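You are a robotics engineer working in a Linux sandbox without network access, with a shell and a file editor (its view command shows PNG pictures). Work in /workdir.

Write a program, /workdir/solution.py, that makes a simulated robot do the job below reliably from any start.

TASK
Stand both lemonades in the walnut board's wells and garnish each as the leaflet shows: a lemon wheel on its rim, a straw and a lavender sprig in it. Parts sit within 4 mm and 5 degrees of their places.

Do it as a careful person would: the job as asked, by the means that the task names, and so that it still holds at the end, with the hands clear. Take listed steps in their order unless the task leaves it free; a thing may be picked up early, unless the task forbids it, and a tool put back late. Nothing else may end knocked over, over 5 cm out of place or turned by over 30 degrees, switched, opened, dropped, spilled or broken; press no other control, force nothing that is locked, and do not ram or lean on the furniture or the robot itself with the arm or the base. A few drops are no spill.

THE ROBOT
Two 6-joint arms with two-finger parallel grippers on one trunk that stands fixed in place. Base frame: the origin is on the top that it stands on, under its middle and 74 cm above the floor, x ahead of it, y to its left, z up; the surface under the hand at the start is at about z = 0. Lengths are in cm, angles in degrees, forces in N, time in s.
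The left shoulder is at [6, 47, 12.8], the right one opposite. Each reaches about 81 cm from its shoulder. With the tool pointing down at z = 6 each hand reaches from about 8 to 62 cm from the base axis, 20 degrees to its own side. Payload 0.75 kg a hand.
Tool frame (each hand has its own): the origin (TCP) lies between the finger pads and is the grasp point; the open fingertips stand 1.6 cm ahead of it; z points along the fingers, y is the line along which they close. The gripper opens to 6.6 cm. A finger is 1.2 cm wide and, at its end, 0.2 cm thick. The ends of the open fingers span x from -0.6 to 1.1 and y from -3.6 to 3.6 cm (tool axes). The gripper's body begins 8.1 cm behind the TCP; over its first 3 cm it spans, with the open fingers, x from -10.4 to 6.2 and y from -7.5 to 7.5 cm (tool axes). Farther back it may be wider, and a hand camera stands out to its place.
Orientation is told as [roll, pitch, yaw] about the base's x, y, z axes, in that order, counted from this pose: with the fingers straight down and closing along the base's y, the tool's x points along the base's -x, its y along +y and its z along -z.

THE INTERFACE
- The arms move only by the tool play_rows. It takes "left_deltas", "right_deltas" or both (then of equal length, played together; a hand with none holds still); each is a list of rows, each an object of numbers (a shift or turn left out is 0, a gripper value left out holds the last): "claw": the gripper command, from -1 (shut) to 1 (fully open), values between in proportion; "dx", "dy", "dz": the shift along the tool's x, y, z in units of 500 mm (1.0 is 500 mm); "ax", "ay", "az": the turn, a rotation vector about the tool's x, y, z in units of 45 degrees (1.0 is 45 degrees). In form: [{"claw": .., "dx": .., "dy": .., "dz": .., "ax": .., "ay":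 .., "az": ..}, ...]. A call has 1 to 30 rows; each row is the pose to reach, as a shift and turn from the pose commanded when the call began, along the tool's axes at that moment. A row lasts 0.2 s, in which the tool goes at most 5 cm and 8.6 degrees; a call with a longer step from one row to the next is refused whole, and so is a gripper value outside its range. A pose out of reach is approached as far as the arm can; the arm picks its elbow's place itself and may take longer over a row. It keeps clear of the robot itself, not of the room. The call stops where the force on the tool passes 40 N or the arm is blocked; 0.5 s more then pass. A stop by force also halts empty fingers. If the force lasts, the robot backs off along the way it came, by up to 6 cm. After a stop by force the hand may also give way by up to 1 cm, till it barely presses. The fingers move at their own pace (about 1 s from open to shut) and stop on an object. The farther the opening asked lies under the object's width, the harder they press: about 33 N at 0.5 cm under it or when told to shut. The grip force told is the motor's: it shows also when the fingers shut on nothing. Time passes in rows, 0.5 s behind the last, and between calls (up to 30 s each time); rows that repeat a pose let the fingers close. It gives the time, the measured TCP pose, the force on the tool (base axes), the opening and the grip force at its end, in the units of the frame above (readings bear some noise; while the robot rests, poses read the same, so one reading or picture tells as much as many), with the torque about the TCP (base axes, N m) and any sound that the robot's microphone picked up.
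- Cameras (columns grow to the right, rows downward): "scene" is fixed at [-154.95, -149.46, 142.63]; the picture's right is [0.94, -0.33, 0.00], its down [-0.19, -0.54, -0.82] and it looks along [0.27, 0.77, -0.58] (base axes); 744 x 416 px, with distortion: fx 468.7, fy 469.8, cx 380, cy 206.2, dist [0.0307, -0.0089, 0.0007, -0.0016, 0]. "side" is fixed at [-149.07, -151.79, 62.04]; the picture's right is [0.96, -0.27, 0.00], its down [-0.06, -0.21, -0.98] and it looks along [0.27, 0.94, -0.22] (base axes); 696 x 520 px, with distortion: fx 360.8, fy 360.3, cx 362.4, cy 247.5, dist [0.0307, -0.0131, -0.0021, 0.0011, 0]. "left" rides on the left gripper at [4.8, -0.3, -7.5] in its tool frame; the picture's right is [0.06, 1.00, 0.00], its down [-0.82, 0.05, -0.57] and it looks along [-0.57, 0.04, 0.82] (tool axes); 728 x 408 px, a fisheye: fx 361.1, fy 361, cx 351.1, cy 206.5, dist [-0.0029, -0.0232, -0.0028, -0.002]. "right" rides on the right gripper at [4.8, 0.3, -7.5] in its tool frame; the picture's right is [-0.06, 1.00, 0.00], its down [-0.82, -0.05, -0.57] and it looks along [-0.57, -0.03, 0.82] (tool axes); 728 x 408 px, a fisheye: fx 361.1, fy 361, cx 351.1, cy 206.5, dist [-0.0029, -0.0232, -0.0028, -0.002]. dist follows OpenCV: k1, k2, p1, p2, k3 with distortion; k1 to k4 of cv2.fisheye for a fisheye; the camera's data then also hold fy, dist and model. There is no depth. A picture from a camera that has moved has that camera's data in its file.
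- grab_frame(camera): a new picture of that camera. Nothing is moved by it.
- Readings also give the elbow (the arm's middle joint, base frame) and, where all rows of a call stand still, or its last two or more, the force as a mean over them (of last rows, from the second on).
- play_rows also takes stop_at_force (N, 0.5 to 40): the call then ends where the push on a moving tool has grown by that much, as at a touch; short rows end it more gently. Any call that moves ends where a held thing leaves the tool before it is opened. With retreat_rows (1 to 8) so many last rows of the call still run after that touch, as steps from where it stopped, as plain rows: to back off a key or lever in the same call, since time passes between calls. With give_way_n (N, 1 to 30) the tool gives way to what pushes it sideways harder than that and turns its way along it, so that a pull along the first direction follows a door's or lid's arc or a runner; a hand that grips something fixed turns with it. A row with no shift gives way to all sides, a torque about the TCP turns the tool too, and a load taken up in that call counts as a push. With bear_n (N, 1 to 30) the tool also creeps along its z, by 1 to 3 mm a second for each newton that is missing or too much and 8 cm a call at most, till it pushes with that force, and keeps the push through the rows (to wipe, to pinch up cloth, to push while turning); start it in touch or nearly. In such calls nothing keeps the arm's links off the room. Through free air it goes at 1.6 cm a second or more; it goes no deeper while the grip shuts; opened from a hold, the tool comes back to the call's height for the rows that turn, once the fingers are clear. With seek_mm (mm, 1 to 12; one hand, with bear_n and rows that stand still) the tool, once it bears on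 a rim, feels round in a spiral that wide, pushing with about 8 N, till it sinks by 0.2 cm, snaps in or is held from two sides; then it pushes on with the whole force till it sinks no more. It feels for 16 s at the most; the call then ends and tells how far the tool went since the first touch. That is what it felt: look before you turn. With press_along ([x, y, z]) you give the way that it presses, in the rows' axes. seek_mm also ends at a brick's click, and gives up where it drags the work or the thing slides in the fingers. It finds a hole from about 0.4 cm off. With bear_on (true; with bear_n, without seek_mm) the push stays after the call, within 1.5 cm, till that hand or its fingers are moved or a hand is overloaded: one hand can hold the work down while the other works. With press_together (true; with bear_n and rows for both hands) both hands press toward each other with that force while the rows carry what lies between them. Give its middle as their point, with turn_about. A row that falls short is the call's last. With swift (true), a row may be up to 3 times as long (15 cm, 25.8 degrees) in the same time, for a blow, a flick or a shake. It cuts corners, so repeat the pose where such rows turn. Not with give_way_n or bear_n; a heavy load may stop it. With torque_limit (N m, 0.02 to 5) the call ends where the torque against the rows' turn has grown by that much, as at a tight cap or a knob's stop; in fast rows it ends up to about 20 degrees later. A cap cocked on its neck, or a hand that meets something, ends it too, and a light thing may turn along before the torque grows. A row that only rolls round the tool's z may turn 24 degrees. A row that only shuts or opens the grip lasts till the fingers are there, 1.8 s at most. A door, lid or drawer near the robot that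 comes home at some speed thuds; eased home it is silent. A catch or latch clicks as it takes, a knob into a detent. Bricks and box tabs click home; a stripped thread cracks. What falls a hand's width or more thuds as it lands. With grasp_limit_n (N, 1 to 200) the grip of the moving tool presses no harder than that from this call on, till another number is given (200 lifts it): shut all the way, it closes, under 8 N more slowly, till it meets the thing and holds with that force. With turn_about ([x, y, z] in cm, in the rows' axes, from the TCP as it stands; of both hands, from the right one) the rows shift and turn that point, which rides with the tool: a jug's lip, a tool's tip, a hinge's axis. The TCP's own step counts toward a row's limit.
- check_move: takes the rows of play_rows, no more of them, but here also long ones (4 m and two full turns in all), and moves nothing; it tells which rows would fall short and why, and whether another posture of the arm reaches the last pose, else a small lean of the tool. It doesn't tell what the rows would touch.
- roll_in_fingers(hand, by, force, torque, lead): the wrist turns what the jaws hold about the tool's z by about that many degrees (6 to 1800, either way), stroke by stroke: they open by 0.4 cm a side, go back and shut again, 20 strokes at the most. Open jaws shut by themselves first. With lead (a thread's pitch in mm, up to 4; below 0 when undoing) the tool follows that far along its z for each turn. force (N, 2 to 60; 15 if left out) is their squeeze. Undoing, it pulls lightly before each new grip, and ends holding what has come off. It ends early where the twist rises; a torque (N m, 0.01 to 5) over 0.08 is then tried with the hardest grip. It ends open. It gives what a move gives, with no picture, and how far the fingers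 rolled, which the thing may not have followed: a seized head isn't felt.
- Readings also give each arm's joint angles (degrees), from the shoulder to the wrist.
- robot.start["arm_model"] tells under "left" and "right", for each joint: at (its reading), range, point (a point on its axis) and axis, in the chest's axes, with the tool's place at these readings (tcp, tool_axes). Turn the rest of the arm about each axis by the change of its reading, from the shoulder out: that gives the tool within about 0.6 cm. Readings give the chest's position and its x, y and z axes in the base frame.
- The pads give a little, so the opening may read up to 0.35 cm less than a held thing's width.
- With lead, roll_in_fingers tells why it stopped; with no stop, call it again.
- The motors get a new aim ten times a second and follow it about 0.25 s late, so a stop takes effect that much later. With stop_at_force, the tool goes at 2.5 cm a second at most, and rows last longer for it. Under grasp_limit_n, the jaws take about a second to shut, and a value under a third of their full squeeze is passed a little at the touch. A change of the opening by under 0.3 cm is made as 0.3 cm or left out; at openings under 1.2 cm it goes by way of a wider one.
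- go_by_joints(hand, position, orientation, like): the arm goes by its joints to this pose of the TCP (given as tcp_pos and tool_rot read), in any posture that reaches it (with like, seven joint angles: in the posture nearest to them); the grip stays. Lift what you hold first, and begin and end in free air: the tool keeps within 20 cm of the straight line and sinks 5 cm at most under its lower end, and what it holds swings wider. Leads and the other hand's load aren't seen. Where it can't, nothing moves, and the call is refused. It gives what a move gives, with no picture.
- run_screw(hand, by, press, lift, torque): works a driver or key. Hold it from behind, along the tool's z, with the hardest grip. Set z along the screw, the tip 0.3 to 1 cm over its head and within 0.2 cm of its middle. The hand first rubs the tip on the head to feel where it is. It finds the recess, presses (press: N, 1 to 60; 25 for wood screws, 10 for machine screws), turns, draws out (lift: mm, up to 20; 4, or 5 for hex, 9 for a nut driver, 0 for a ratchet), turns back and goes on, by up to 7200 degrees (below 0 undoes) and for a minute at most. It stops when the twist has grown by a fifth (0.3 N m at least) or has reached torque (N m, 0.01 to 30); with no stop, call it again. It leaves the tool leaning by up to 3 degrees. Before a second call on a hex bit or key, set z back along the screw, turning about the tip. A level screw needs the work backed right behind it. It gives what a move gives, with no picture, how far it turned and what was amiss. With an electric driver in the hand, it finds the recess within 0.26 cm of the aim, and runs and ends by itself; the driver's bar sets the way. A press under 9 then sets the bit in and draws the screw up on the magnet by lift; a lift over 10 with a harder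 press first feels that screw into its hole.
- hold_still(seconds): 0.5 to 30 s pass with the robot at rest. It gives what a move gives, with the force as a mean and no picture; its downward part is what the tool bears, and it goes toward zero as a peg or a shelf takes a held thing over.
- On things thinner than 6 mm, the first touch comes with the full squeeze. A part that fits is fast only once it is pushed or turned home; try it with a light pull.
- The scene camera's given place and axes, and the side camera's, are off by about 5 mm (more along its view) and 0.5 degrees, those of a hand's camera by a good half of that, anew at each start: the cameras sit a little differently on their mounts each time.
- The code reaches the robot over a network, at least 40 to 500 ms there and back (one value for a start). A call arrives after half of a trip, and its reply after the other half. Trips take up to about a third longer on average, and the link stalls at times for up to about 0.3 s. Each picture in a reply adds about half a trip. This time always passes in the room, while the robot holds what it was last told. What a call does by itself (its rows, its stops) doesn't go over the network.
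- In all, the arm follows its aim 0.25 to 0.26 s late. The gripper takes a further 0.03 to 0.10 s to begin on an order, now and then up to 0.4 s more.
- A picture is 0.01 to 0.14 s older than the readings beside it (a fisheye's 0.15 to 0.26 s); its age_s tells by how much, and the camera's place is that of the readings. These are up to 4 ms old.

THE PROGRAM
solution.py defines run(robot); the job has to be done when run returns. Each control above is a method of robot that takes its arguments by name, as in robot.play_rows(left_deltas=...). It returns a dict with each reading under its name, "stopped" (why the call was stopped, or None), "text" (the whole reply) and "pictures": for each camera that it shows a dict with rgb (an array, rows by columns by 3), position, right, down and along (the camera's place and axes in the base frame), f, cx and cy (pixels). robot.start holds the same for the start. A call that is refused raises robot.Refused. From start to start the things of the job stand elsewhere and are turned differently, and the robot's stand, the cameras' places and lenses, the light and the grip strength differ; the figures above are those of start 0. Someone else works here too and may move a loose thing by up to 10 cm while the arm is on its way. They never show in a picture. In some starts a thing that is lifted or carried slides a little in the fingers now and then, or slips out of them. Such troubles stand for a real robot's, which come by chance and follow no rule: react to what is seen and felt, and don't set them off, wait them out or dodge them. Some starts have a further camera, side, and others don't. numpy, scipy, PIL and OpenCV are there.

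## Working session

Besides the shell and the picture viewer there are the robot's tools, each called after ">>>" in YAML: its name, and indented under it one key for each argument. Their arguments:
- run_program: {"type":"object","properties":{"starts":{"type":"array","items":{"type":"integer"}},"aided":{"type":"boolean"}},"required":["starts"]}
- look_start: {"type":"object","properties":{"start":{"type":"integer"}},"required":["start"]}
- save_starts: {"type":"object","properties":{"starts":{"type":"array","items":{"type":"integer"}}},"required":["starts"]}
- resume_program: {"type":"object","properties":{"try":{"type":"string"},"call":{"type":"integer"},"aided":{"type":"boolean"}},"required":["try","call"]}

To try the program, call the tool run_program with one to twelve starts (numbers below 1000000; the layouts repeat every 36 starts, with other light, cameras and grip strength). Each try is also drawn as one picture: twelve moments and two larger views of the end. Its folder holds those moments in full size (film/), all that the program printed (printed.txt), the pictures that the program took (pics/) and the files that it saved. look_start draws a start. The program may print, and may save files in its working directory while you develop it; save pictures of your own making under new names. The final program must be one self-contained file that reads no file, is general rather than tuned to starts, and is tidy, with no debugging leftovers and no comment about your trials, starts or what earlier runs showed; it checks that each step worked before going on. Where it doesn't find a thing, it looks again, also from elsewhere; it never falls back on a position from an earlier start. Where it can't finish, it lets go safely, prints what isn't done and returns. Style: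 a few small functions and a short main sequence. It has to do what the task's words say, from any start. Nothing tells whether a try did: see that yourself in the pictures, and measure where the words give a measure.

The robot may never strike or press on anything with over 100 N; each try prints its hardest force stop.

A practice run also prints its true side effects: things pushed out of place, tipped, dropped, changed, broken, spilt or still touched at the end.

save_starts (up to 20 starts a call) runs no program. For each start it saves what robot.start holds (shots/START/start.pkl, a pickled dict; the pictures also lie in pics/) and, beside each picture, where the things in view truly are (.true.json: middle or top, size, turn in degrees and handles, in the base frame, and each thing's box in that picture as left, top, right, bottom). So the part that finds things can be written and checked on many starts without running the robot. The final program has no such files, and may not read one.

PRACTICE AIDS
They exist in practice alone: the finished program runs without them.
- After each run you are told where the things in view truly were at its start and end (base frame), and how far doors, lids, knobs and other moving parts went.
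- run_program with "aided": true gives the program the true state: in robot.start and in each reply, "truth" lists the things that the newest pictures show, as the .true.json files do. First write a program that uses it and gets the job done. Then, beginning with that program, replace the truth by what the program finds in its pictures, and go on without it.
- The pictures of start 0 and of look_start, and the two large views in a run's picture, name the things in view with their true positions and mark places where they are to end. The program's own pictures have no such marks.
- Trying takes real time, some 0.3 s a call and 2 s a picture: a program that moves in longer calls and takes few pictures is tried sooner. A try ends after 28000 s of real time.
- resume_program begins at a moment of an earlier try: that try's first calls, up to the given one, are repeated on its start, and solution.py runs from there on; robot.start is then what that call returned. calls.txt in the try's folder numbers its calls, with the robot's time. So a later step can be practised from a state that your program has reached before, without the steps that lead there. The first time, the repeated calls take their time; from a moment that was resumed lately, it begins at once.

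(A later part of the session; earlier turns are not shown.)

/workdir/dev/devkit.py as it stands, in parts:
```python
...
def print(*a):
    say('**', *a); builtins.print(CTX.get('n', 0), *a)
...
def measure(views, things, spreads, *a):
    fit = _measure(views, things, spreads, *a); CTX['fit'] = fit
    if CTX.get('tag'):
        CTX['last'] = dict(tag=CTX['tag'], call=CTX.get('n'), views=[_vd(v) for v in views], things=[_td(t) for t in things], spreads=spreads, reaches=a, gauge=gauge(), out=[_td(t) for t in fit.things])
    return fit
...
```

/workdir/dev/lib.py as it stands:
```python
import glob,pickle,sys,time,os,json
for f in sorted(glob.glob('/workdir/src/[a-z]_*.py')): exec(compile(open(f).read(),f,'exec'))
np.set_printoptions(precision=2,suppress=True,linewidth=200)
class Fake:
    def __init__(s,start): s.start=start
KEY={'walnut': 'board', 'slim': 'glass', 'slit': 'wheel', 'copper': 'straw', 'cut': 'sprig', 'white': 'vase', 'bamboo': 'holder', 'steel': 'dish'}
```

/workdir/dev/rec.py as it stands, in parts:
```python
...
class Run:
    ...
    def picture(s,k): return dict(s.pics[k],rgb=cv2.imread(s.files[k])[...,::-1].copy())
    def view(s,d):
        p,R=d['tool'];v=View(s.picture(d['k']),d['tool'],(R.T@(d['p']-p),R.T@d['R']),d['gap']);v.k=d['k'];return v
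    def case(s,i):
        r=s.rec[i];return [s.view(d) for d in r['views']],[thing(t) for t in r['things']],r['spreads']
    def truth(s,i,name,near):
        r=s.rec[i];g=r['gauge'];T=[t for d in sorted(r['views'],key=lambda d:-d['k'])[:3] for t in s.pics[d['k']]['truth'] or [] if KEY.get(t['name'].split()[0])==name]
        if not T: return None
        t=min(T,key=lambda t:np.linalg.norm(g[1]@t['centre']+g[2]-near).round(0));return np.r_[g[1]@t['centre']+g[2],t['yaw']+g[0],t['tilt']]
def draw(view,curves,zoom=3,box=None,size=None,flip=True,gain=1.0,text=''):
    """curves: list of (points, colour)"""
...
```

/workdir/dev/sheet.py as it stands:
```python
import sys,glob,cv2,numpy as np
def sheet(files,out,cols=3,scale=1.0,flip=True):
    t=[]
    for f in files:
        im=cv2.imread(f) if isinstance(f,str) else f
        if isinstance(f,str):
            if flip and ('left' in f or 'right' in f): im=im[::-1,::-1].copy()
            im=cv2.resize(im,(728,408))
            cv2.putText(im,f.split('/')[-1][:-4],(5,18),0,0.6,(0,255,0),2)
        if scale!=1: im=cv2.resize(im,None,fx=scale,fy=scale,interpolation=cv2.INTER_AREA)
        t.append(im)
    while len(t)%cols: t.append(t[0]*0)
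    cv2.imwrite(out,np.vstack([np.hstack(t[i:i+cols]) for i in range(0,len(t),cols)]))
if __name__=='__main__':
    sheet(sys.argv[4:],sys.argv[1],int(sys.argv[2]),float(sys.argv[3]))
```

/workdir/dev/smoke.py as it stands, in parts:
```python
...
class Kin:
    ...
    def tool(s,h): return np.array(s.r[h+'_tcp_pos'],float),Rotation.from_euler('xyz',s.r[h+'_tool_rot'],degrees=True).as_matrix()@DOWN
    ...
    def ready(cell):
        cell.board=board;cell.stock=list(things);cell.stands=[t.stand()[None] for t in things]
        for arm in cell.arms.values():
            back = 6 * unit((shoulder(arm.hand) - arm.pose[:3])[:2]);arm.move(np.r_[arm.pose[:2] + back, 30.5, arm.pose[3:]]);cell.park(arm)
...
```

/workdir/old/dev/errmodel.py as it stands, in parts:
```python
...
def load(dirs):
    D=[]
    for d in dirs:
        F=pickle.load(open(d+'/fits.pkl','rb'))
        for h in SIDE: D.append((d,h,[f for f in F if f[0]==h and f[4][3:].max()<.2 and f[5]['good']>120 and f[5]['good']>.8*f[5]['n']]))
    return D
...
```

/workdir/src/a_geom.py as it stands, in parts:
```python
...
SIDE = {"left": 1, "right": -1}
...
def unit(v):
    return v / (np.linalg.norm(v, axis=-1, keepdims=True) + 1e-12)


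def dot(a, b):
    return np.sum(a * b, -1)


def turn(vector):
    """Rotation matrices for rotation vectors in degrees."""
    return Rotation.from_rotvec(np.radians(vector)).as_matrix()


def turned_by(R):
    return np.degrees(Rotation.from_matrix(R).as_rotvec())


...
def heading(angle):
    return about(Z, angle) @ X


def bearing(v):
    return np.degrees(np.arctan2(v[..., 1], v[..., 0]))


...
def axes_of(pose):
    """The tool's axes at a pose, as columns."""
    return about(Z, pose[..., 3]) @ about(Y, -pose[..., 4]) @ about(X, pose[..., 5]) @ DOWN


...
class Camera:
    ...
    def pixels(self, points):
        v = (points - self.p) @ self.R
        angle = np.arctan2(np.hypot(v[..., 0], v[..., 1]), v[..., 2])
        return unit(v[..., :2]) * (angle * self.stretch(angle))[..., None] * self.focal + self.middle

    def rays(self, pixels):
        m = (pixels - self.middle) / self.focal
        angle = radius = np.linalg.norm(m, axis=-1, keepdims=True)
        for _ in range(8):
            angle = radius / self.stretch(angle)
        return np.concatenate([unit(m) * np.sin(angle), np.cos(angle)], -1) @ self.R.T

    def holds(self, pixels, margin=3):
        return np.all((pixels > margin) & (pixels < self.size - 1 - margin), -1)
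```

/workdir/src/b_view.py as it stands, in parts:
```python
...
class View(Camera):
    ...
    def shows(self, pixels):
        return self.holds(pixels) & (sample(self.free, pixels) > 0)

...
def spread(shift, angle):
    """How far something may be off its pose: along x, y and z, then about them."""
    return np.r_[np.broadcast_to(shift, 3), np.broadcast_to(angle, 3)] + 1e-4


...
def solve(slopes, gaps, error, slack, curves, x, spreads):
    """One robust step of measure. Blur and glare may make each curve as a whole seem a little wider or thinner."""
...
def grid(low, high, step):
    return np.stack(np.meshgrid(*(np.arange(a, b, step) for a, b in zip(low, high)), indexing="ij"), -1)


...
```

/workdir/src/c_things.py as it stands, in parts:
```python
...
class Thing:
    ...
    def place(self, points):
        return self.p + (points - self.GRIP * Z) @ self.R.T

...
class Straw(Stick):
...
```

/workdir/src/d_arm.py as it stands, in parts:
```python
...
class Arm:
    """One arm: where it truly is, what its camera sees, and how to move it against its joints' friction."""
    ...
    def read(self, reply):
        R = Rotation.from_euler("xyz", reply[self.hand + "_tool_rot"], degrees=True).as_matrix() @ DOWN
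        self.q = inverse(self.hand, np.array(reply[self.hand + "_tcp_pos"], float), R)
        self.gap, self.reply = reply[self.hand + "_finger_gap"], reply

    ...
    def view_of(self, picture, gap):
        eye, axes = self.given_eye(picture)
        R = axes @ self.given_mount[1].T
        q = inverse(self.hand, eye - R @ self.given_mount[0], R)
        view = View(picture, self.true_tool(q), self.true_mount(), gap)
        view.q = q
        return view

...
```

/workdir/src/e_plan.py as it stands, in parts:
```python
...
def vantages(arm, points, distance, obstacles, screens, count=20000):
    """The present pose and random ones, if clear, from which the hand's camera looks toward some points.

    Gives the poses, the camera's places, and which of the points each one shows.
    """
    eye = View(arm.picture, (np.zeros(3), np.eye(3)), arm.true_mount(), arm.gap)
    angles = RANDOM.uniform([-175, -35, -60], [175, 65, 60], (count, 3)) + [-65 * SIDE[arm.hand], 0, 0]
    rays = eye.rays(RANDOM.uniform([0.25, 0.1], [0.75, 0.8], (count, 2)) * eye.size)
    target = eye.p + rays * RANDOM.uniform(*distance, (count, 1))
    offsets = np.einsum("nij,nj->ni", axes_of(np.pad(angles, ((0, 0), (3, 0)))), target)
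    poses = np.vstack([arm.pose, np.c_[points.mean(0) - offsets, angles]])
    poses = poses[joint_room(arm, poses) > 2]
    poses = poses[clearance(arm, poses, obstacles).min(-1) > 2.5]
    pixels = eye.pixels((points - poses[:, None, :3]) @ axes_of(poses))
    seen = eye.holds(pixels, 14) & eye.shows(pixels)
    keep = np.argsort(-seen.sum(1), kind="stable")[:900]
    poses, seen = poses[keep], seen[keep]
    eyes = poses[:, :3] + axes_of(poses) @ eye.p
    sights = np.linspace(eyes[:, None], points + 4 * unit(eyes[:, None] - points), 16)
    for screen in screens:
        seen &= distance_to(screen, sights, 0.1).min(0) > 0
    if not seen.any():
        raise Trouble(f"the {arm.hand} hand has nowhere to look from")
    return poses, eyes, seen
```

View /tmp/s.png

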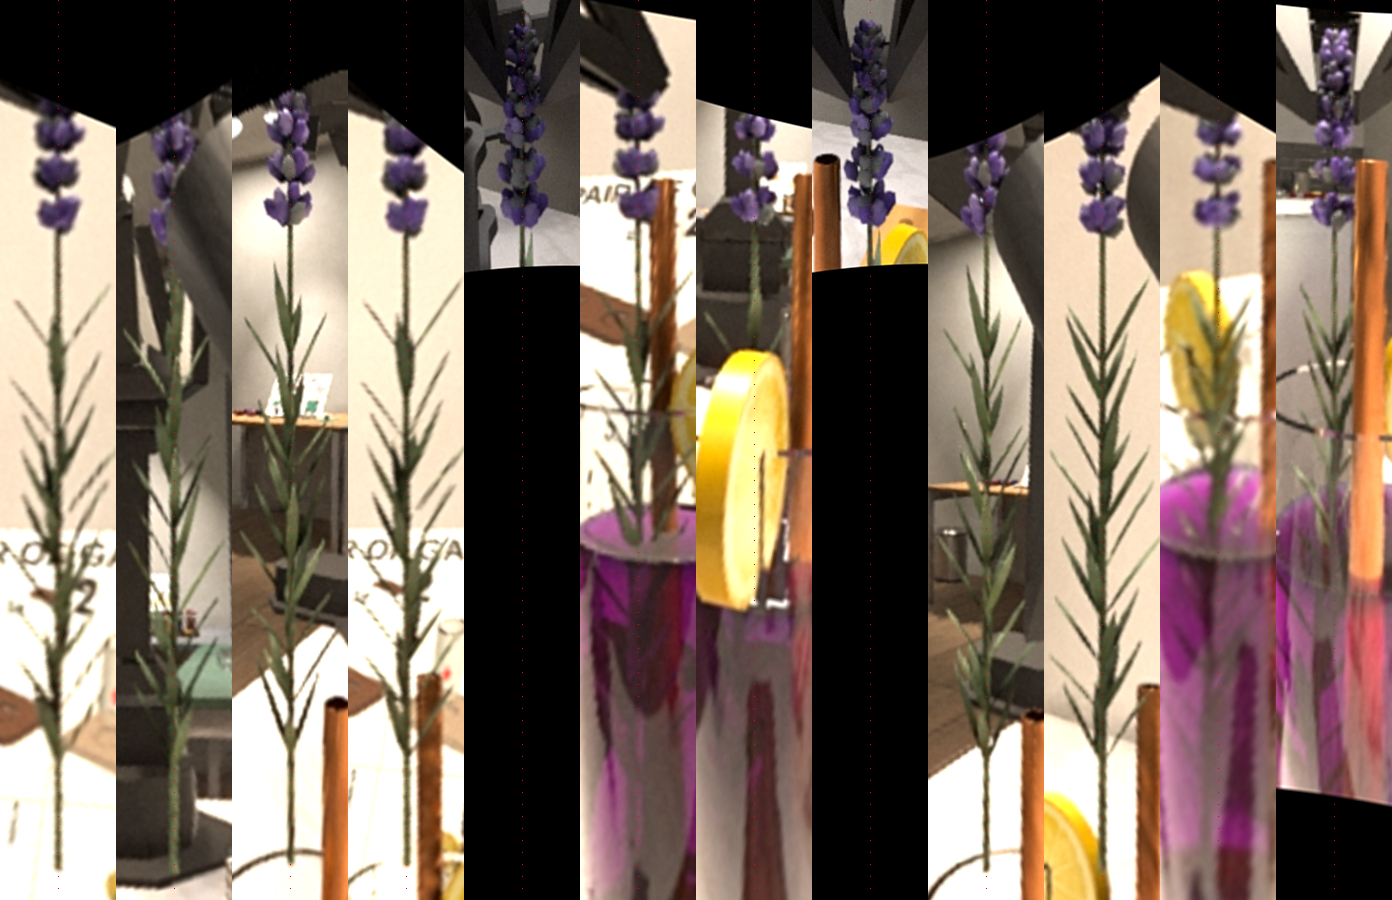

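View /tmp/f.png

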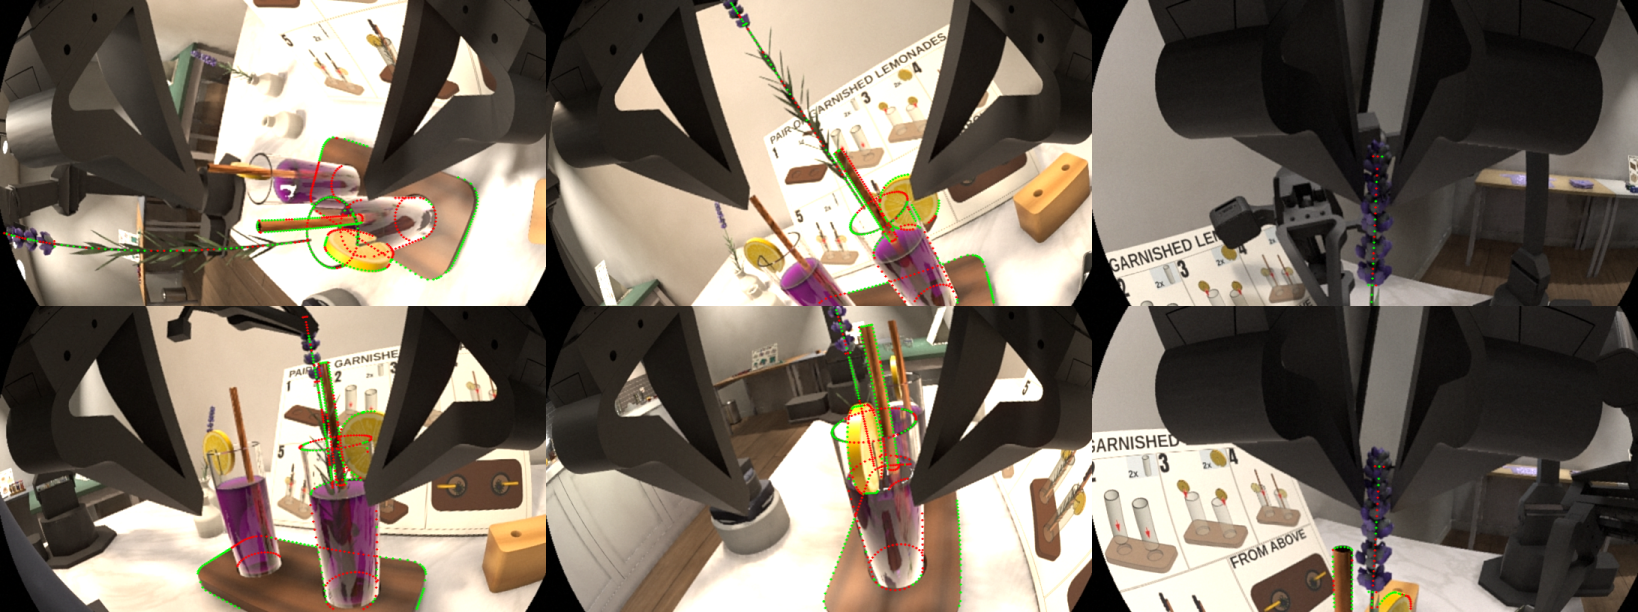

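```bash
cd /workdir && cat > /tmp/plumb.py <<'E'
exec(open('/workdir/dev/rec.py').read())
from scipy.ndimage import label,find_objects
def uprights(view,step=0.12,least=7):
    """near-vertical straight edges: azimuth, slope (deg), its sd, ..."""
    mid=bearing(view.R[:,2]);az=mid+np.arange(-100,100,step);m=np.radians(np.arange(-85,50,step*1.5))
    h=np.sinh(m);d=heading(az)[None]+h[:,None,None]*Z
    px=view.pixels(view.p+d).astype(np.float32)
    rgb=view.picture['rgb'].astype(np.float32)
    ok=cv2.remap(view.free,px[...,0],px[...,1],cv2.INTER_NEAREST)*view.holds(px,4)*(dot(unit(d),view.R[:,2])>np.cos(np.radians(55)))
    im=cv2.remap(rgb.mean(2),px[...,0],px[...,1],cv2.INTER_CUBIC)
    g=gaussian_filter(im,(2,1.2),(0,1));gy=gaussian_filter(im,(2,1.2),(1,0));lv=gaussian_filter(im,2)
    out=[]
    for s in(1,-1):
        a=s*g;crest=(a>np.roll(a,1,1))&(a>=np.roll(a,-1,1))&(a>1+.012*lv)&(np.abs(gy)<.5*a)&(ok>0)
        L,n=label(crest,np.ones((3,3)))
        for i,sl in enumerate(find_objects(L)):
            if (sl[0].stop-sl[0].start)*step*1.5<least: continue
            r,c=np.nonzero(L[sl]==i+1);r+=sl[0].start;c+=sl[1].start
            r,c=r[3:-3],c[3:-3]
            x=az[c]+step*.5*(a[r,c-1]-a[r,c+1])/(a[r,c-1]+a[r,c+1]-2*a[r,c])
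            w=1/np.cosh(m[r]);A=np.c_[np.ones(len(r)),h[r]-h[r].mean()]
            k=np.linalg.lstsq(A*w[:,None],x*w,rcond=None)[0];rms=np.sqrt(np.mean(((A@k-x)*w)**2))
            sd=np.hypot(rms,.008)/np.sqrt(np.sum((A[:,1]*w)**2)/10)
            if abs(k[1])<2.5 and rms<.06: out.append((k[0],k[1],sd,rms,h[r].min(),h[r].max()))
    return np.array(out).reshape(-1,6)
def plumb(view,prior=.5):
    U=uprights(view);A=np.c_[-np.sin(np.radians(U[:,0])),np.cos(np.radians(U[:,0]))];sd=np.hypot(U[:,2],.03)
    G=grid((-1.5,-1.5),(1.5,1.5),.03).reshape(-1,2);cost=np.sum(-np.log(.15+np.exp(-.5*((G@A.T-U[:,1])/sd)**2)/sd),1)+.5*dot(G,G)/prior**2
    g=G[np.argmin(cost)];res=U[:,1]-A@g;inl=np.abs(res)<2.5*sd
    C=np.linalg.inv(A[inl].T/sd[inl]**2@A[inl]+np.eye(2)/prior**2)
    return g,np.sqrt(np.diag(C)),U,res,inl
if __name__=='__main__':
    r=Run('015_start0');F=[]
    for i in(60,61,62,63,68,69,70,87,88):
        V,T,sp=r.case(i);fit=measure(V,T,sp,*r.rec[i]['reaches'])
        for v,w in zip(V,fit.views):
            g,sd,U,res,inl=plumb(v);c=(w.R@v.R.T).T@Z
            print(i,v.k,v.picture['hand'][0],'look %4.0f'%bearing(v.R[:,2]),'up is at',g,'sd',sd,'n',inl.sum(),len(U),'| fit says',np.degrees(c[:2]))
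            if i in(61,62): F.append(draw(v,[(v.p+heading(u[0])+np.outer(np.linspace(u[4],u[5],14),Z),(0,255,0) if k else(0,0,255)) for u,k in zip(U,inl)],1,(0,0,728,408)))
    sheet(F,'/tmp/f.png',3,.75)
E
time python3 /tmp/plumb.py
```

```text
60 149 r look    5 up is at [-0.18  0.06] sd [0.45 0.16] n 5 10 | fit says [0.36 0.09]
60 148 r look   74 up is at [ 0.51 -0.12] sd [0.09 0.37] n 10 16 | fit says [ 0.08 -0.61]
60 150 l look  -62 up is at [-0.03  0.12] sd [0.08 0.19] n 10 12 | fit says [-0.06 -0.1 ]
61 152 r look   97 up is at [ 0.69 -0.78] sd [0.11 0.21] n 13 23 | fit says [ 0.49 -0.36]
61 151 r look   19 up is at [-0.27 -0.15] sd [0.16 0.07] n 11 16 | fit says [ 0.34 -0.15]
61 153 l look  -62 up is at [-0.18 -0.03] sd [0.07 0.19] n 7 9 | fit says [-0.04 -0.01]
62 155 r look   35 up is at [-0.06 -0.27] sd [0.28 0.26] n 7 15 | fit says [ 0.57 -0.04]
62 154 r look  112 up is at [ 0.03 -0.24] sd [0.09 0.05] n 8 14 | fit says [ 0.36 -0.41]
62 156 l look  -62 up is at [-0.12  0.18] sd [0.14 0.29] n 6 6 | fit says [-0.    0.17]
63 158 r look  153 up is at [-0.03 -0.12] sd [0.1  0.03] n 14 20 | fit says [ 0.01 -0.08]
63 157 r look   58 up is at [0.6  0.09] sd [0.12 0.13] n 10 19 | fit says [0.09 0.07]
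63 159 l look  -62 up is at [0.15 0.33] sd [0.08 0.19] n 12 12 | fit says [-0.44  0.19]
68 166 r look   16 up is at [-0.21  0.48] sd [0.24 0.09] n 5 12 | fit says [0.01 0.13]
68 165 r look   78 up is at [0.45 0.39] sd [0.11 0.31] n 12 20 | fit says [ 0.01 -0.1 ]
68 167 l look -122 up is at [0.06 0.45] sd [0.06 0.05] n 10 12 | fit says [-0.12  0.02]
69 169 r look   78 up is at [ 0.45 -0.45] sd [0.13 0.34] n 7 12 | fit says [-0.12  0.14]
69 168 r look   16 up is at [0.33 0.3 ] sd [0.15 0.09] n 7 12 | fit says [ 0.11 -0.05]
69 170 l look -122 up is at [0.15 0.42] sd [0.06 0.05] n 7 10 | fit says [ 0.03 -0.05]
70 172 r look   40 up is at [-0.75 -0.57] sd [0.22 0.31] n 7 13 | fit says [ 0.7  -0.18]
70 171 r look  123 up is at [ 0.39 -1.2 ] sd [0.04 0.13] n 9 19 | fit says [-0.31 -0.8 ]
70 173 l look -122 up is at [0.15 0.42] sd [0.09 0.05] n 5 7 | fit says [0.55 0.08]
87 207 r look  105 up is at [-0.24  0.45] sd [0.13 0.13] n 14 21 | fit says [ 0.1  -0.59]
87 206 r look   17 up is at [-1.05 -0.99] sd [0.08 0.04] n 11 15 | fit says [0.15 0.03]
87 208 l look  -31 up is at [0.06 0.03] sd [0.15 0.49] n 2 2 | fit says [ 0.02 -0.08]
88 210 r look   77 up is at [0.36 0.21] sd [0.1  0.15] n 7 10 | fit says [ 0.42 -0.07]
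88 209 r look  140 up is at [-0.18 -0.03] sd [0.19 0.11] n 12 18 | fit says [ 0.31 -0.54]
88 211 l look  -32 up is at [-0.15 -0.15] sd [0.11 0.23] n 5 5 | fit says [-0.15 -0.04]
real	0m12.115s
user	0m13.470s
sys	0m1.227s
```

View /tmp/f.png

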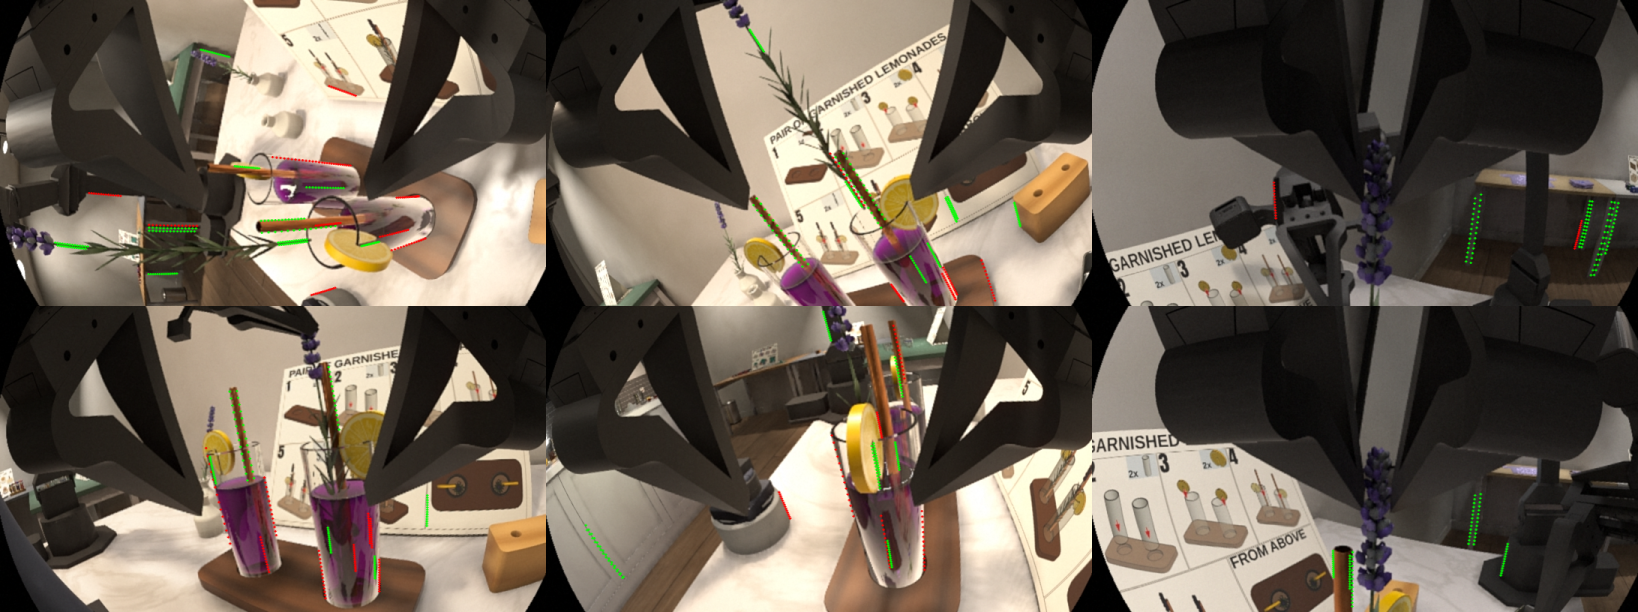

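```bash
cd /workdir && cat > /tmp/b.py <<'E'
exec(open('/workdir/dev/rec.py').read())
def profile(view,t,zs,half,res=100):
    side=unit(np.cross(t.R[:,2],t.p-view.p));u=np.arange(-half,half+1e-6,1/res)
    px=view.pixels(t.place(np.outer(zs,Z))[:,None]+u[:,None]*side);rgb=view.picture['rgb'].astype(float)
    return side,u,np.stack([map_coordinates(rgb[...,c],[px[...,1],px[...,0]],order=3,mode='nearest') for c in range(3)],-1),view.shows(px).all(1)
def robust(z,x,w):
    A=np.c_[np.ones(len(z)),z-z.mean()];k=np.array([np.median(x),0])
    for s in(.1,.05,.03,.02,.015,.015):
        W=w/(1+((x-A@k)/s)**2)**2;k=np.linalg.lstsq(A*np.sqrt(W)[:,None],x*np.sqrt(W),rcond=None)[0]
    good=np.abs(x-A@k)<.03;return np.degrees(k[1]),np.std((x-A@k)[good]),good.mean()
def straw_slope(view,t):
    zs=np.arange(10.8,19.5,.05);side,u,P,ok=profile(view,t,zs,.8);P=gaussian_filter(P,(3,0,0))
    g=np.linalg.norm(gaussian_filter1d(P,2.5,axis=1,order=1),axis=2)
    c=np.arange(-15,16);l=np.argmax(g[:,40+c],1)-15;r=np.argmax(g[:,120+c],1)-15
    ok&=(np.abs(l)<15)&(np.abs(r)<15)
    if ok.sum()<60: return side,np.nan,0,0
    return side,*robust(zs[ok],(l+r)[ok]/200,1.*np.ones(ok.sum()))
def stem_slope(view,t):
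    zs=np.r_[np.arange(.3,3,.05),np.arange(16,17.5,.05)];side,u,P,ok=profile(view,t,zs,.5);P=gaussian_filter(P,(2,2,0))
    c=np.arange(25,76);g=np.minimum(np.linalg.norm(P[:,c]-P[:,c-16],axis=2),np.linalg.norm(P[:,c]-P[:,c+16],axis=2));x=u[c][np.argmax(g,1)]
    a,b=ok&(zs<5),ok&(zs>5)
    if a.sum()<15 or b.sum()<10: return side,np.nan,0,0
    return side,np.degrees((np.median(x[b])-np.median(x[a]))/(zs[b].mean()-zs[a].mean())),np.median(np.abs(x[a]-np.median(x[a]))),np.median(np.abs(x[b]-np.median(x[b])))
r=Run('015_start0')
for ids,rel,fall in(((60,61),(-63.46,49.03,-.51),(2.1,.8)),((68,69),(-123.25,57.13,-.8),(2.1,.5)),((76,77),(-76.25,39.75,.67),(.1,-1.7)),((86,87),(-34.23,55.3,.56),(2.3,-1)),((94,95),(-33.8,50.78,-.05),(2.3,-.6)),((102,103),(-93.72,50.67,-.62),(2.3,1.3))):
    A=[];B=[];Rr=axes_of(np.r_[0,0,0,rel])
    for i in ids:
        V,T,sp=r.case(i);fit=measure(V,T,sp,*r.rec[i]['reaches']);Rh=V[2].tool[1];s=fit.things[0];st=[t for t in fit.things if type(t) is Straw][0];st=Straw(st.p,np.eye(3))
        for v in fit.views[:2]:
            side,a,m1,m2=stem_slope(v,s);_,b,sd,good=straw_slope(v,st)
            lean=np.degrees(dot(s.R[:,2],side))+a-b   # true lean along side at that time
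            at_release=lean+np.degrees(dot((Rr@Rh.T@s.R[:,2])-s.R[:,2],side))
            print(f'   {i} side {bearing(side):5.0f} stem {a:5.2f} ({m1:.3f} {m2:.3f}) straw {b:5.2f} ({sd:.3f} {good:.2f}) lean at release {at_release:5.2f}',r.truth(i,'Straw',st.p)[4])
            if np.isfinite(at_release): A.append(side[:2]);B.append(at_release)
    x=np.linalg.lstsq(np.array(A),np.array(B),rcond=None)[0];print('lean',x,'res',np.array(A)@x-B,'fell',fall)
E
python3 /tmp/b.py
```

```text
   60 side   107 stem  0.04 (0.000 0.000) straw  0.16 (0.007 0.90) lean at release  0.48 0.0
   60 side  -173 stem  0.63 (0.010 0.040) straw -0.78 (0.012 0.76) lean at release  1.33 0.0
   61 side  -149 stem  0.11 (0.000 0.000) straw -0.29 (0.009 0.91) lean at release -0.57 0.0
   61 side   110 stem  0.76 (0.020 0.000) straw  0.10 (0.009 0.87) lean at release  0.80 0.0
lean [-0.63  0.64] res [ 0.31 -0.78  0.8   0.01] fell (2.1, 0.8)
   68 side   109 stem  0.04 (0.010 0.000) straw  0.12 (0.013 0.49) lean at release  0.72 10.0
   68 side  -166 stem -0.11 (0.030 0.025) straw   nan (0.000 0.00) lean at release   nan 10.0
   69 side   171 stem  0.19 (0.030 0.095) straw  0.40 (0.012 0.51) lean at release -2.67 10.0
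   69 side   102 stem  0.65 (0.065 0.000) straw -0.10 (0.014 0.39) lean at release  1.88 10.0
lean [3.1  2.22] res [ 0.4  -0.05 -0.38] fell (2.1, 0.5)
   76 side  -118 stem -0.04 (0.010 0.040) straw  0.10 (0.016 0.33) lean at release  0.43 10.0
   76 side   160 stem -0.53 (0.010 0.005) straw  1.60 (0.015 0.37) lean at release -1.96 10.0
   77 side   116 stem  0.11 (0.000 0.005) straw -0.07 (0.010 0.34) lean at release -0.88 10.0
   77 side  -156 stem  0.02 (0.045 0.010) straw  1.67 (0.012 0.93) lean at release -1.44 10.0
lean [ 1.6  -0.73] res [-0.53  0.21 -0.47  0.28] fell (0.1, -1.7)
   86 side   119 stem   nan (0.000 0.000) straw -0.13 (0.011 0.90) lean at release   nan 0.0
   86 side  -164 stem  0.04 (0.010 0.000) straw -0.28 (0.011 0.74) lean at release  0.91 0.0
   87 side  -142 stem -0.04 (0.000 0.000) straw -0.44 (0.009 1.00) lean at release  0.15 0.0
   87 side   136 stem  0.00 (0.010 0.000) straw -0.09 (0.009 0.97) lean at release -0.61 0.0
lean [-0.17 -0.77] res [-0.53  0.46  0.2 ] fell (2.3, -1)
   94 side  -122 stem  0.00 (0.000 0.025) straw   nan (0.000 0.00) lean at release   nan 11.0
   94 side   157 stem  0.00 (0.010 0.000) straw   nan (0.000 0.00) lean at release   nan 11.0
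   95 side  -101 stem  0.23 (0.000 0.000) straw -0.14 (0.013 0.36) lean at release  0.18 11.0
   95 side  -168 stem  0.63 (0.010 0.070) straw -0.82 (0.007 0.82) lean at release  1.43 11.0
lean [-1.48  0.12] res [0. 0.] fell (2.3, -0.6)
   102 side   134 stem -0.15 (0.100 0.000) straw   nan (0.000 0.00) lean at release   nan 11.0
   102 side  -137 stem -0.04 (0.030 0.010) straw   nan (0.000 0.00) lean at release   nan 11.0
   103 side  -164 stem -0.04 (0.005 0.005) straw -1.27 (0.007 0.89) lean at release  0.45 11.0
   103 side   133 stem  0.47 (0.100 0.005) straw -0.31 (0.016 0.50) lean at release  0.91 11.0
lean [-0.65  0.63] res [-0. -0.] fell (2.3, 1.3)
```

```bash
cd /workdir && cat > /tmp/c.py <<'E'
exec(open('/tmp/b.py').read().split("r=Run")[0])
r=Run('015_start0');last=None
for p in r.pics[126:]:
    s=[(tuple(t['centre']),t['tilt']) for t in p['truth'] if 'copper' in t['name'] and abs(t['centre'][1])<10 and t['centre'][2]<12.5]
    for x in s:
        if x not in (last or []): print(p['k'],p['call'],x);last=(last or [])+[x]
S=[]
for i in(60,61,86,87):
    V,T,sp=r.case(i);fit=measure(V,T,sp,*r.rec[i]['reaches']);s=fit.things[0];st=Straw([t for t in fit.things if type(t) is Straw][0].p,np.eye(3))
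    for v in fit.views[:2]:
        for t in(s,st):
            P=profile(v,t,np.arange(21,-.5,-1/36),.6,80)[2];im=np.clip(P[...,::-1]*1.2,0,255).astype(np.uint8);im[::8,48]=(0,0,255)
            if t is st: im[::8,[16,80]]=(0,255,0)
            S.append(im)
cv2.imwrite('/tmp/s.png',np.hstack(S))
E
python3 /tmp/c.py
```

```text
126 611 ((21.5, 4.8, 12.0), 0)
140 688 ((20.3, -6.1, 12.0), 0)
165 822 ((20.3, -7.9, 11.9), 10)
220 1117 ((21.5, 6.7, 11.9), 11)
```

View /tmp/s.png

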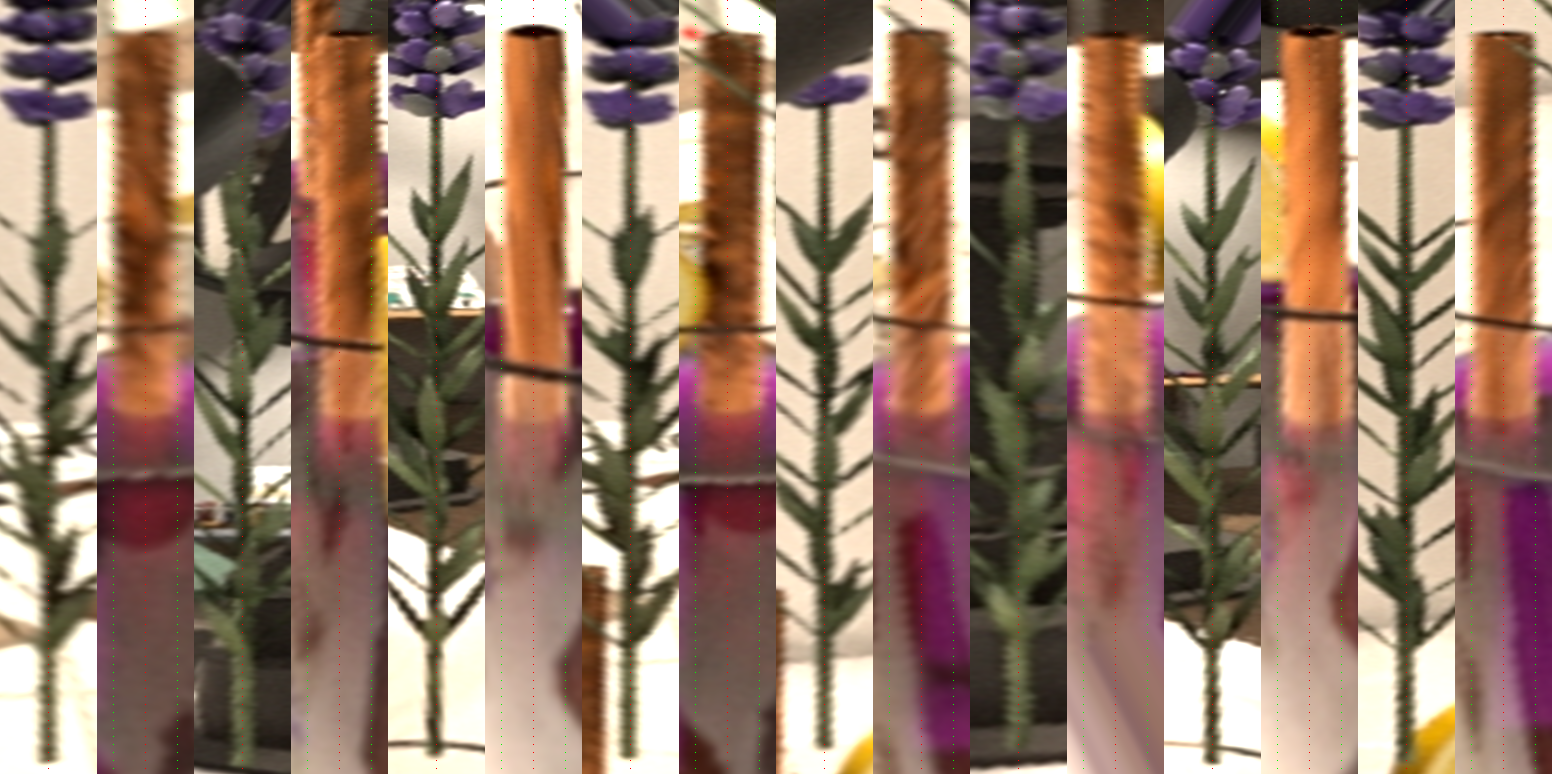

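```bash
cd /workdir && cat > dev/ba_match.py <<'E'
exec(open('/workdir/dev/rec.py').read())
def arms_of(r):
    n=int(r.dir.split('start')[-1])%36;start=pickle.load(open(f'/workdir/shots/{n}/start.pkl','rb'));arms={h:Arm(Fake(start),h) for h in SIDE}
    for h,a in arms.items(): a.calibration,a.mount,a.given_mount=r.ready['cal'][h]
    return arms
if __name__=='__main__':
    r=Run(sys.argv[1]);arms=arms_of(r);gaps={d['k']:d['gap'] for c in r.rec for d in c['views']}
    sift=cv2.SIFT_create(900,contrastThreshold=.02,enable_precise_upscale=True);V=[]
    for k in range(len(r.pics)):
        p=r.picture(k);v=arms[p['hand']].view_of(p,gaps.get(k,6.6))
        mask=cv2.erode(v.free,np.ones((7,7)));kp,de=sift.detectAndCompute(cv2.cvtColor(p['rgb'],cv2.COLOR_RGB2GRAY),mask)
        px=np.array([x.pt for x in kp]);d=v.rays(px)@v.R;ok=d[:,2]>np.cos(np.radians(56));de=np.sqrt(de/de.sum(1,keepdims=True))
        V.append(dict(k=k,hand=p['hand'],q=v.q,p=v.p,R=v.R,d=d[ok],de=de[ok],size=np.array([x.size for x in kp])[ok],gap=v.gap,call=p['call']))
    M=[]
    for i,a in enumerate(V):
        for j,b in enumerate(V[:i]):
            t=a['p']-b['p']
            if dot(a['R'][:,2],b['R'][:,2])<.5 or np.linalg.norm(t)<1.5: continue
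            S=a['de']@b['de'].T;m=S.argmax(1);top=np.sort(S,1)[:,-2:];ok=(S.argmax(0)[m]==np.arange(len(m)))&(1-top[:,1]<.55*(1-top[:,0]))
            da,db=a['d'][ok]@a['R'].T,b['d'][m[ok]]@b['R'].T;t=unit(t)
            e=np.degrees(dot(np.cross(da,db),t)/np.hypot(np.linalg.norm(np.cross(t,da),axis=1),np.linalg.norm(np.cross(t,db),axis=1)));g=np.abs(e)<1.2
            if g.sum()>=12: M.append((i,j,a['d'][ok][g],b['d'][m[ok]][g],np.maximum(a['size'][ok][g],b['size'][m[ok]][g])))
    for v in V: del v['de'],v['d'],v['size']
    pickle.dump((V,M),open(r.dir+'/match.pkl','wb'));print(len(V),len(M),sum(len(m[2]) for m in M))
E
export OMP_NUM_THREADS=2; time python3 dev/ba_match.py 015_start0
```

```text
262 4829 168320
real	0m54.075s
user	1m16.049s
sys	0m3.966s
```

```bash
cd /workdir && cat > dev/ba_fit.py <<'E'
exec(open('/workdir/dev/ba_match.py').read().split("if __name__")[0])
import scipy.sparse as sp_
def epi(P,R,I,J,A,B):
    da=np.einsum('nij,nj->ni',R[I],A);db=np.einsum('nij,nj->ni',R[J],B);t=P[I]-P[J];s=np.hypot(np.linalg.norm(np.cross(t,da),axis=1),np.linalg.norm(np.cross(t,db),axis=1))[:,None]
    n=np.cross(da,db);e=dot(n,t)/s[:,0]
    Jp=np.degrees(n/s);Ja=np.cross(da,np.cross(db,t))/s;Jb=np.cross(db,np.cross(t,da))/s
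    return np.degrees(e),np.c_[Jp,Ja,-Jp,Jb]
def load(name):
    r=Run(name);V,M=pickle.load(open(r.dir+'/match.pkl','rb'))
    I=np.concatenate([[m[0]]*len(m[2]) for m in M]);J=np.concatenate([[m[1]]*len(m[2]) for m in M]);A,B,S=(np.concatenate([m[k] for m in M]) for k in(2,3,4))
    return r,V,I,J,A,B,S
def free_fit(V,I,J,A,B,S):
    P0,R0=np.array([v['p'] for v in V]),np.array([v['R'] for v in V]);P,R=P0.copy(),R0.copy();n=len(V)
    cols=np.c_[6*I[:,None]+np.arange(6),6*J[:,None]+np.arange(6)];prior=np.tile(spread(.2,.5),n)**-2
    for c in(.5,.3,.2,.12,.08,.06,.05,.05,.05,.05,.05,.05):
        e,Jc=epi(P,R,I,J,A,B);sd=np.hypot(.03,.008*S);w=1/(1+(e/np.maximum(c,1.5*sd))**2)**2/sd**2/8
        Jm=sp_.csr_matrix((Jc.ravel(),(np.repeat(np.arange(len(e)),12),cols.ravel())),(len(e),6*n));H=(Jm.T@sp_.diags(w)@Jm).toarray()+np.diag(prior)
        x=np.c_[P-P0,turned_by(R@np.swapaxes(R0,1,2))];d=-np.linalg.solve(H,Jm.T@(w*e)+prior*x.ravel()).reshape(n,6);P=P+d[:,:3];R=turn(d[:,3:])@R
    print('median |e|',np.median(np.abs(e)),'under .1:',np.mean(np.abs(e)<.1))
    C=np.linalg.inv(H);return P,R,np.c_[P-P0,turned_by(R@np.swapaxes(R0,1,2))],np.sqrt(np.diag(C)).reshape(n,6),H-np.diag(prior)
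if __name__=='__main__':
    r,V,I,J,A,B,S=load(sys.argv[1]);P,R,x,sd,H=free_fit(V,I,J,A,B,S);pickle.dump((P,R,x,sd,H),open(r.dir+'/free.pkl','wb'))
    for h in SIDE:
        m=np.array([v['hand']==h for v in V])&(sd[:,3:].max(1)<.1);print(h,m.sum(),'mean',x[m].mean(0),'std',x[m].std(0),'sd',np.median(sd[m],0))
    for k in(148,149,150,151,152,153,154,155,156,157,158,159,165,166,167,170,173): print(k,V[k]['hand'][0],x[k],sd[k],'up at',np.degrees((turn(x[k,3:]).T@Z)[:2]))
E
time python3 dev/ba_fit.py 015_start0
```

```text
median |e| 0.028499712906826923 under .1: 0.844052994296578
left 103 mean [ 0.05 -0.04 -0.02  0.15  0.15 -0.01] std [0.11 0.07 0.07 0.14 0.14 0.09] sd [0.03 0.04 0.04 0.05 0.06 0.05]
right 77 mean [-0.05  0.04  0.04  0.   -0.09  0.19] std [0.06 0.1  0.07 0.17 0.15 0.1 ] sd [0.04 0.03 0.04 0.04 0.07 0.05]
148 r [-0.02  0.1  -0.01 -0.08 -0.11  0.2 ] [0.03 0.03 0.04 0.05 0.06 0.04] up at [ 0.11 -0.08]
149 r [-0.03 -0.03 -0.02  0.17 -0.14  0.15] [0.03 0.07 0.04 0.04 0.05 0.07] up at [0.14 0.17]
150 l [-0.09  0.03 -0.21 -0.07 -0.08 -0.18] [0.05 0.04 0.05 0.05 0.08 0.06] up at [ 0.08 -0.07]
151 r [-0.02 -0.11 -0.02  0.13  0.    0.33] [0.03 0.05 0.04 0.04 0.06 0.06] up at [-0.    0.13]
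152 r [-0.03  0.22  0.09 -0.22 -0.07  0.15] [0.05 0.04 0.05 0.05 0.08 0.05] up at [ 0.07 -0.22]
153 l [ 0.05 -0.11  0.09  0.12  0.38 -0.04] [0.04 0.04 0.04 0.06 0.06 0.05] up at [-0.38  0.12]
154 r [-0.    0.08  0.07 -0.2  -0.16  0.18] [0.05 0.04 0.05 0.07 0.1  0.04] up at [ 0.16 -0.2 ]
155 r [-0.04 -0.   -0.06  0.08  0.02  0.15] [0.04 0.06 0.06 0.06 0.07 0.08] up at [-0.02  0.08]
156 l [ 0.01 -0.08  0.01  0.12  0.25 -0.12] [0.03 0.03 0.04 0.04 0.07 0.05] up at [-0.25  0.12]
157 r [-0.02 -0.05 -0.05  0.05  0.03  0.17] [0.04 0.04 0.03 0.05 0.05 0.06] up at [-0.03  0.05]
158 r [ 0.04  0.06 -0.04 -0.23 -0.23  0.12] [0.09 0.14 0.09 0.14 0.1  0.08] up at [ 0.23 -0.23]
159 l [ 0.01 -0.09 -0.03  0.14  0.24 -0.03] [0.03 0.03 0.03 0.04 0.05 0.05] up at [-0.24  0.14]
165 r [-0.05  0.1  -0.02 -0.06 -0.11  0.17] [0.03 0.03 0.05 0.05 0.07 0.04] up at [ 0.11 -0.06]
166 r [-0.07 -0.1   0.04  0.17  0.01  0.32] [0.03 0.05 0.06 0.04 0.08 0.07] up at [-0.01  0.17]
167 l [ 0.08 -0.07  0.08  0.63  0.1   0.07] [0.19 0.19 0.19 0.3  0.23 0.09] up at [-0.1   0.63]
170 l [-0.08  0.09 -0.1  -0.33  0.08 -0.07] [0.19 0.17 0.18 0.28 0.19 0.06] up at [-0.08 -0.33]
173 l [-0.03  0.05 -0.04  0.29 -0.   -0.12] [0.18 0.16 0.18 0.18 0.11 0.07] up at [0.   0.29]
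real	0m2.983s
user	0m3.189s
sys	0m0.196s
```

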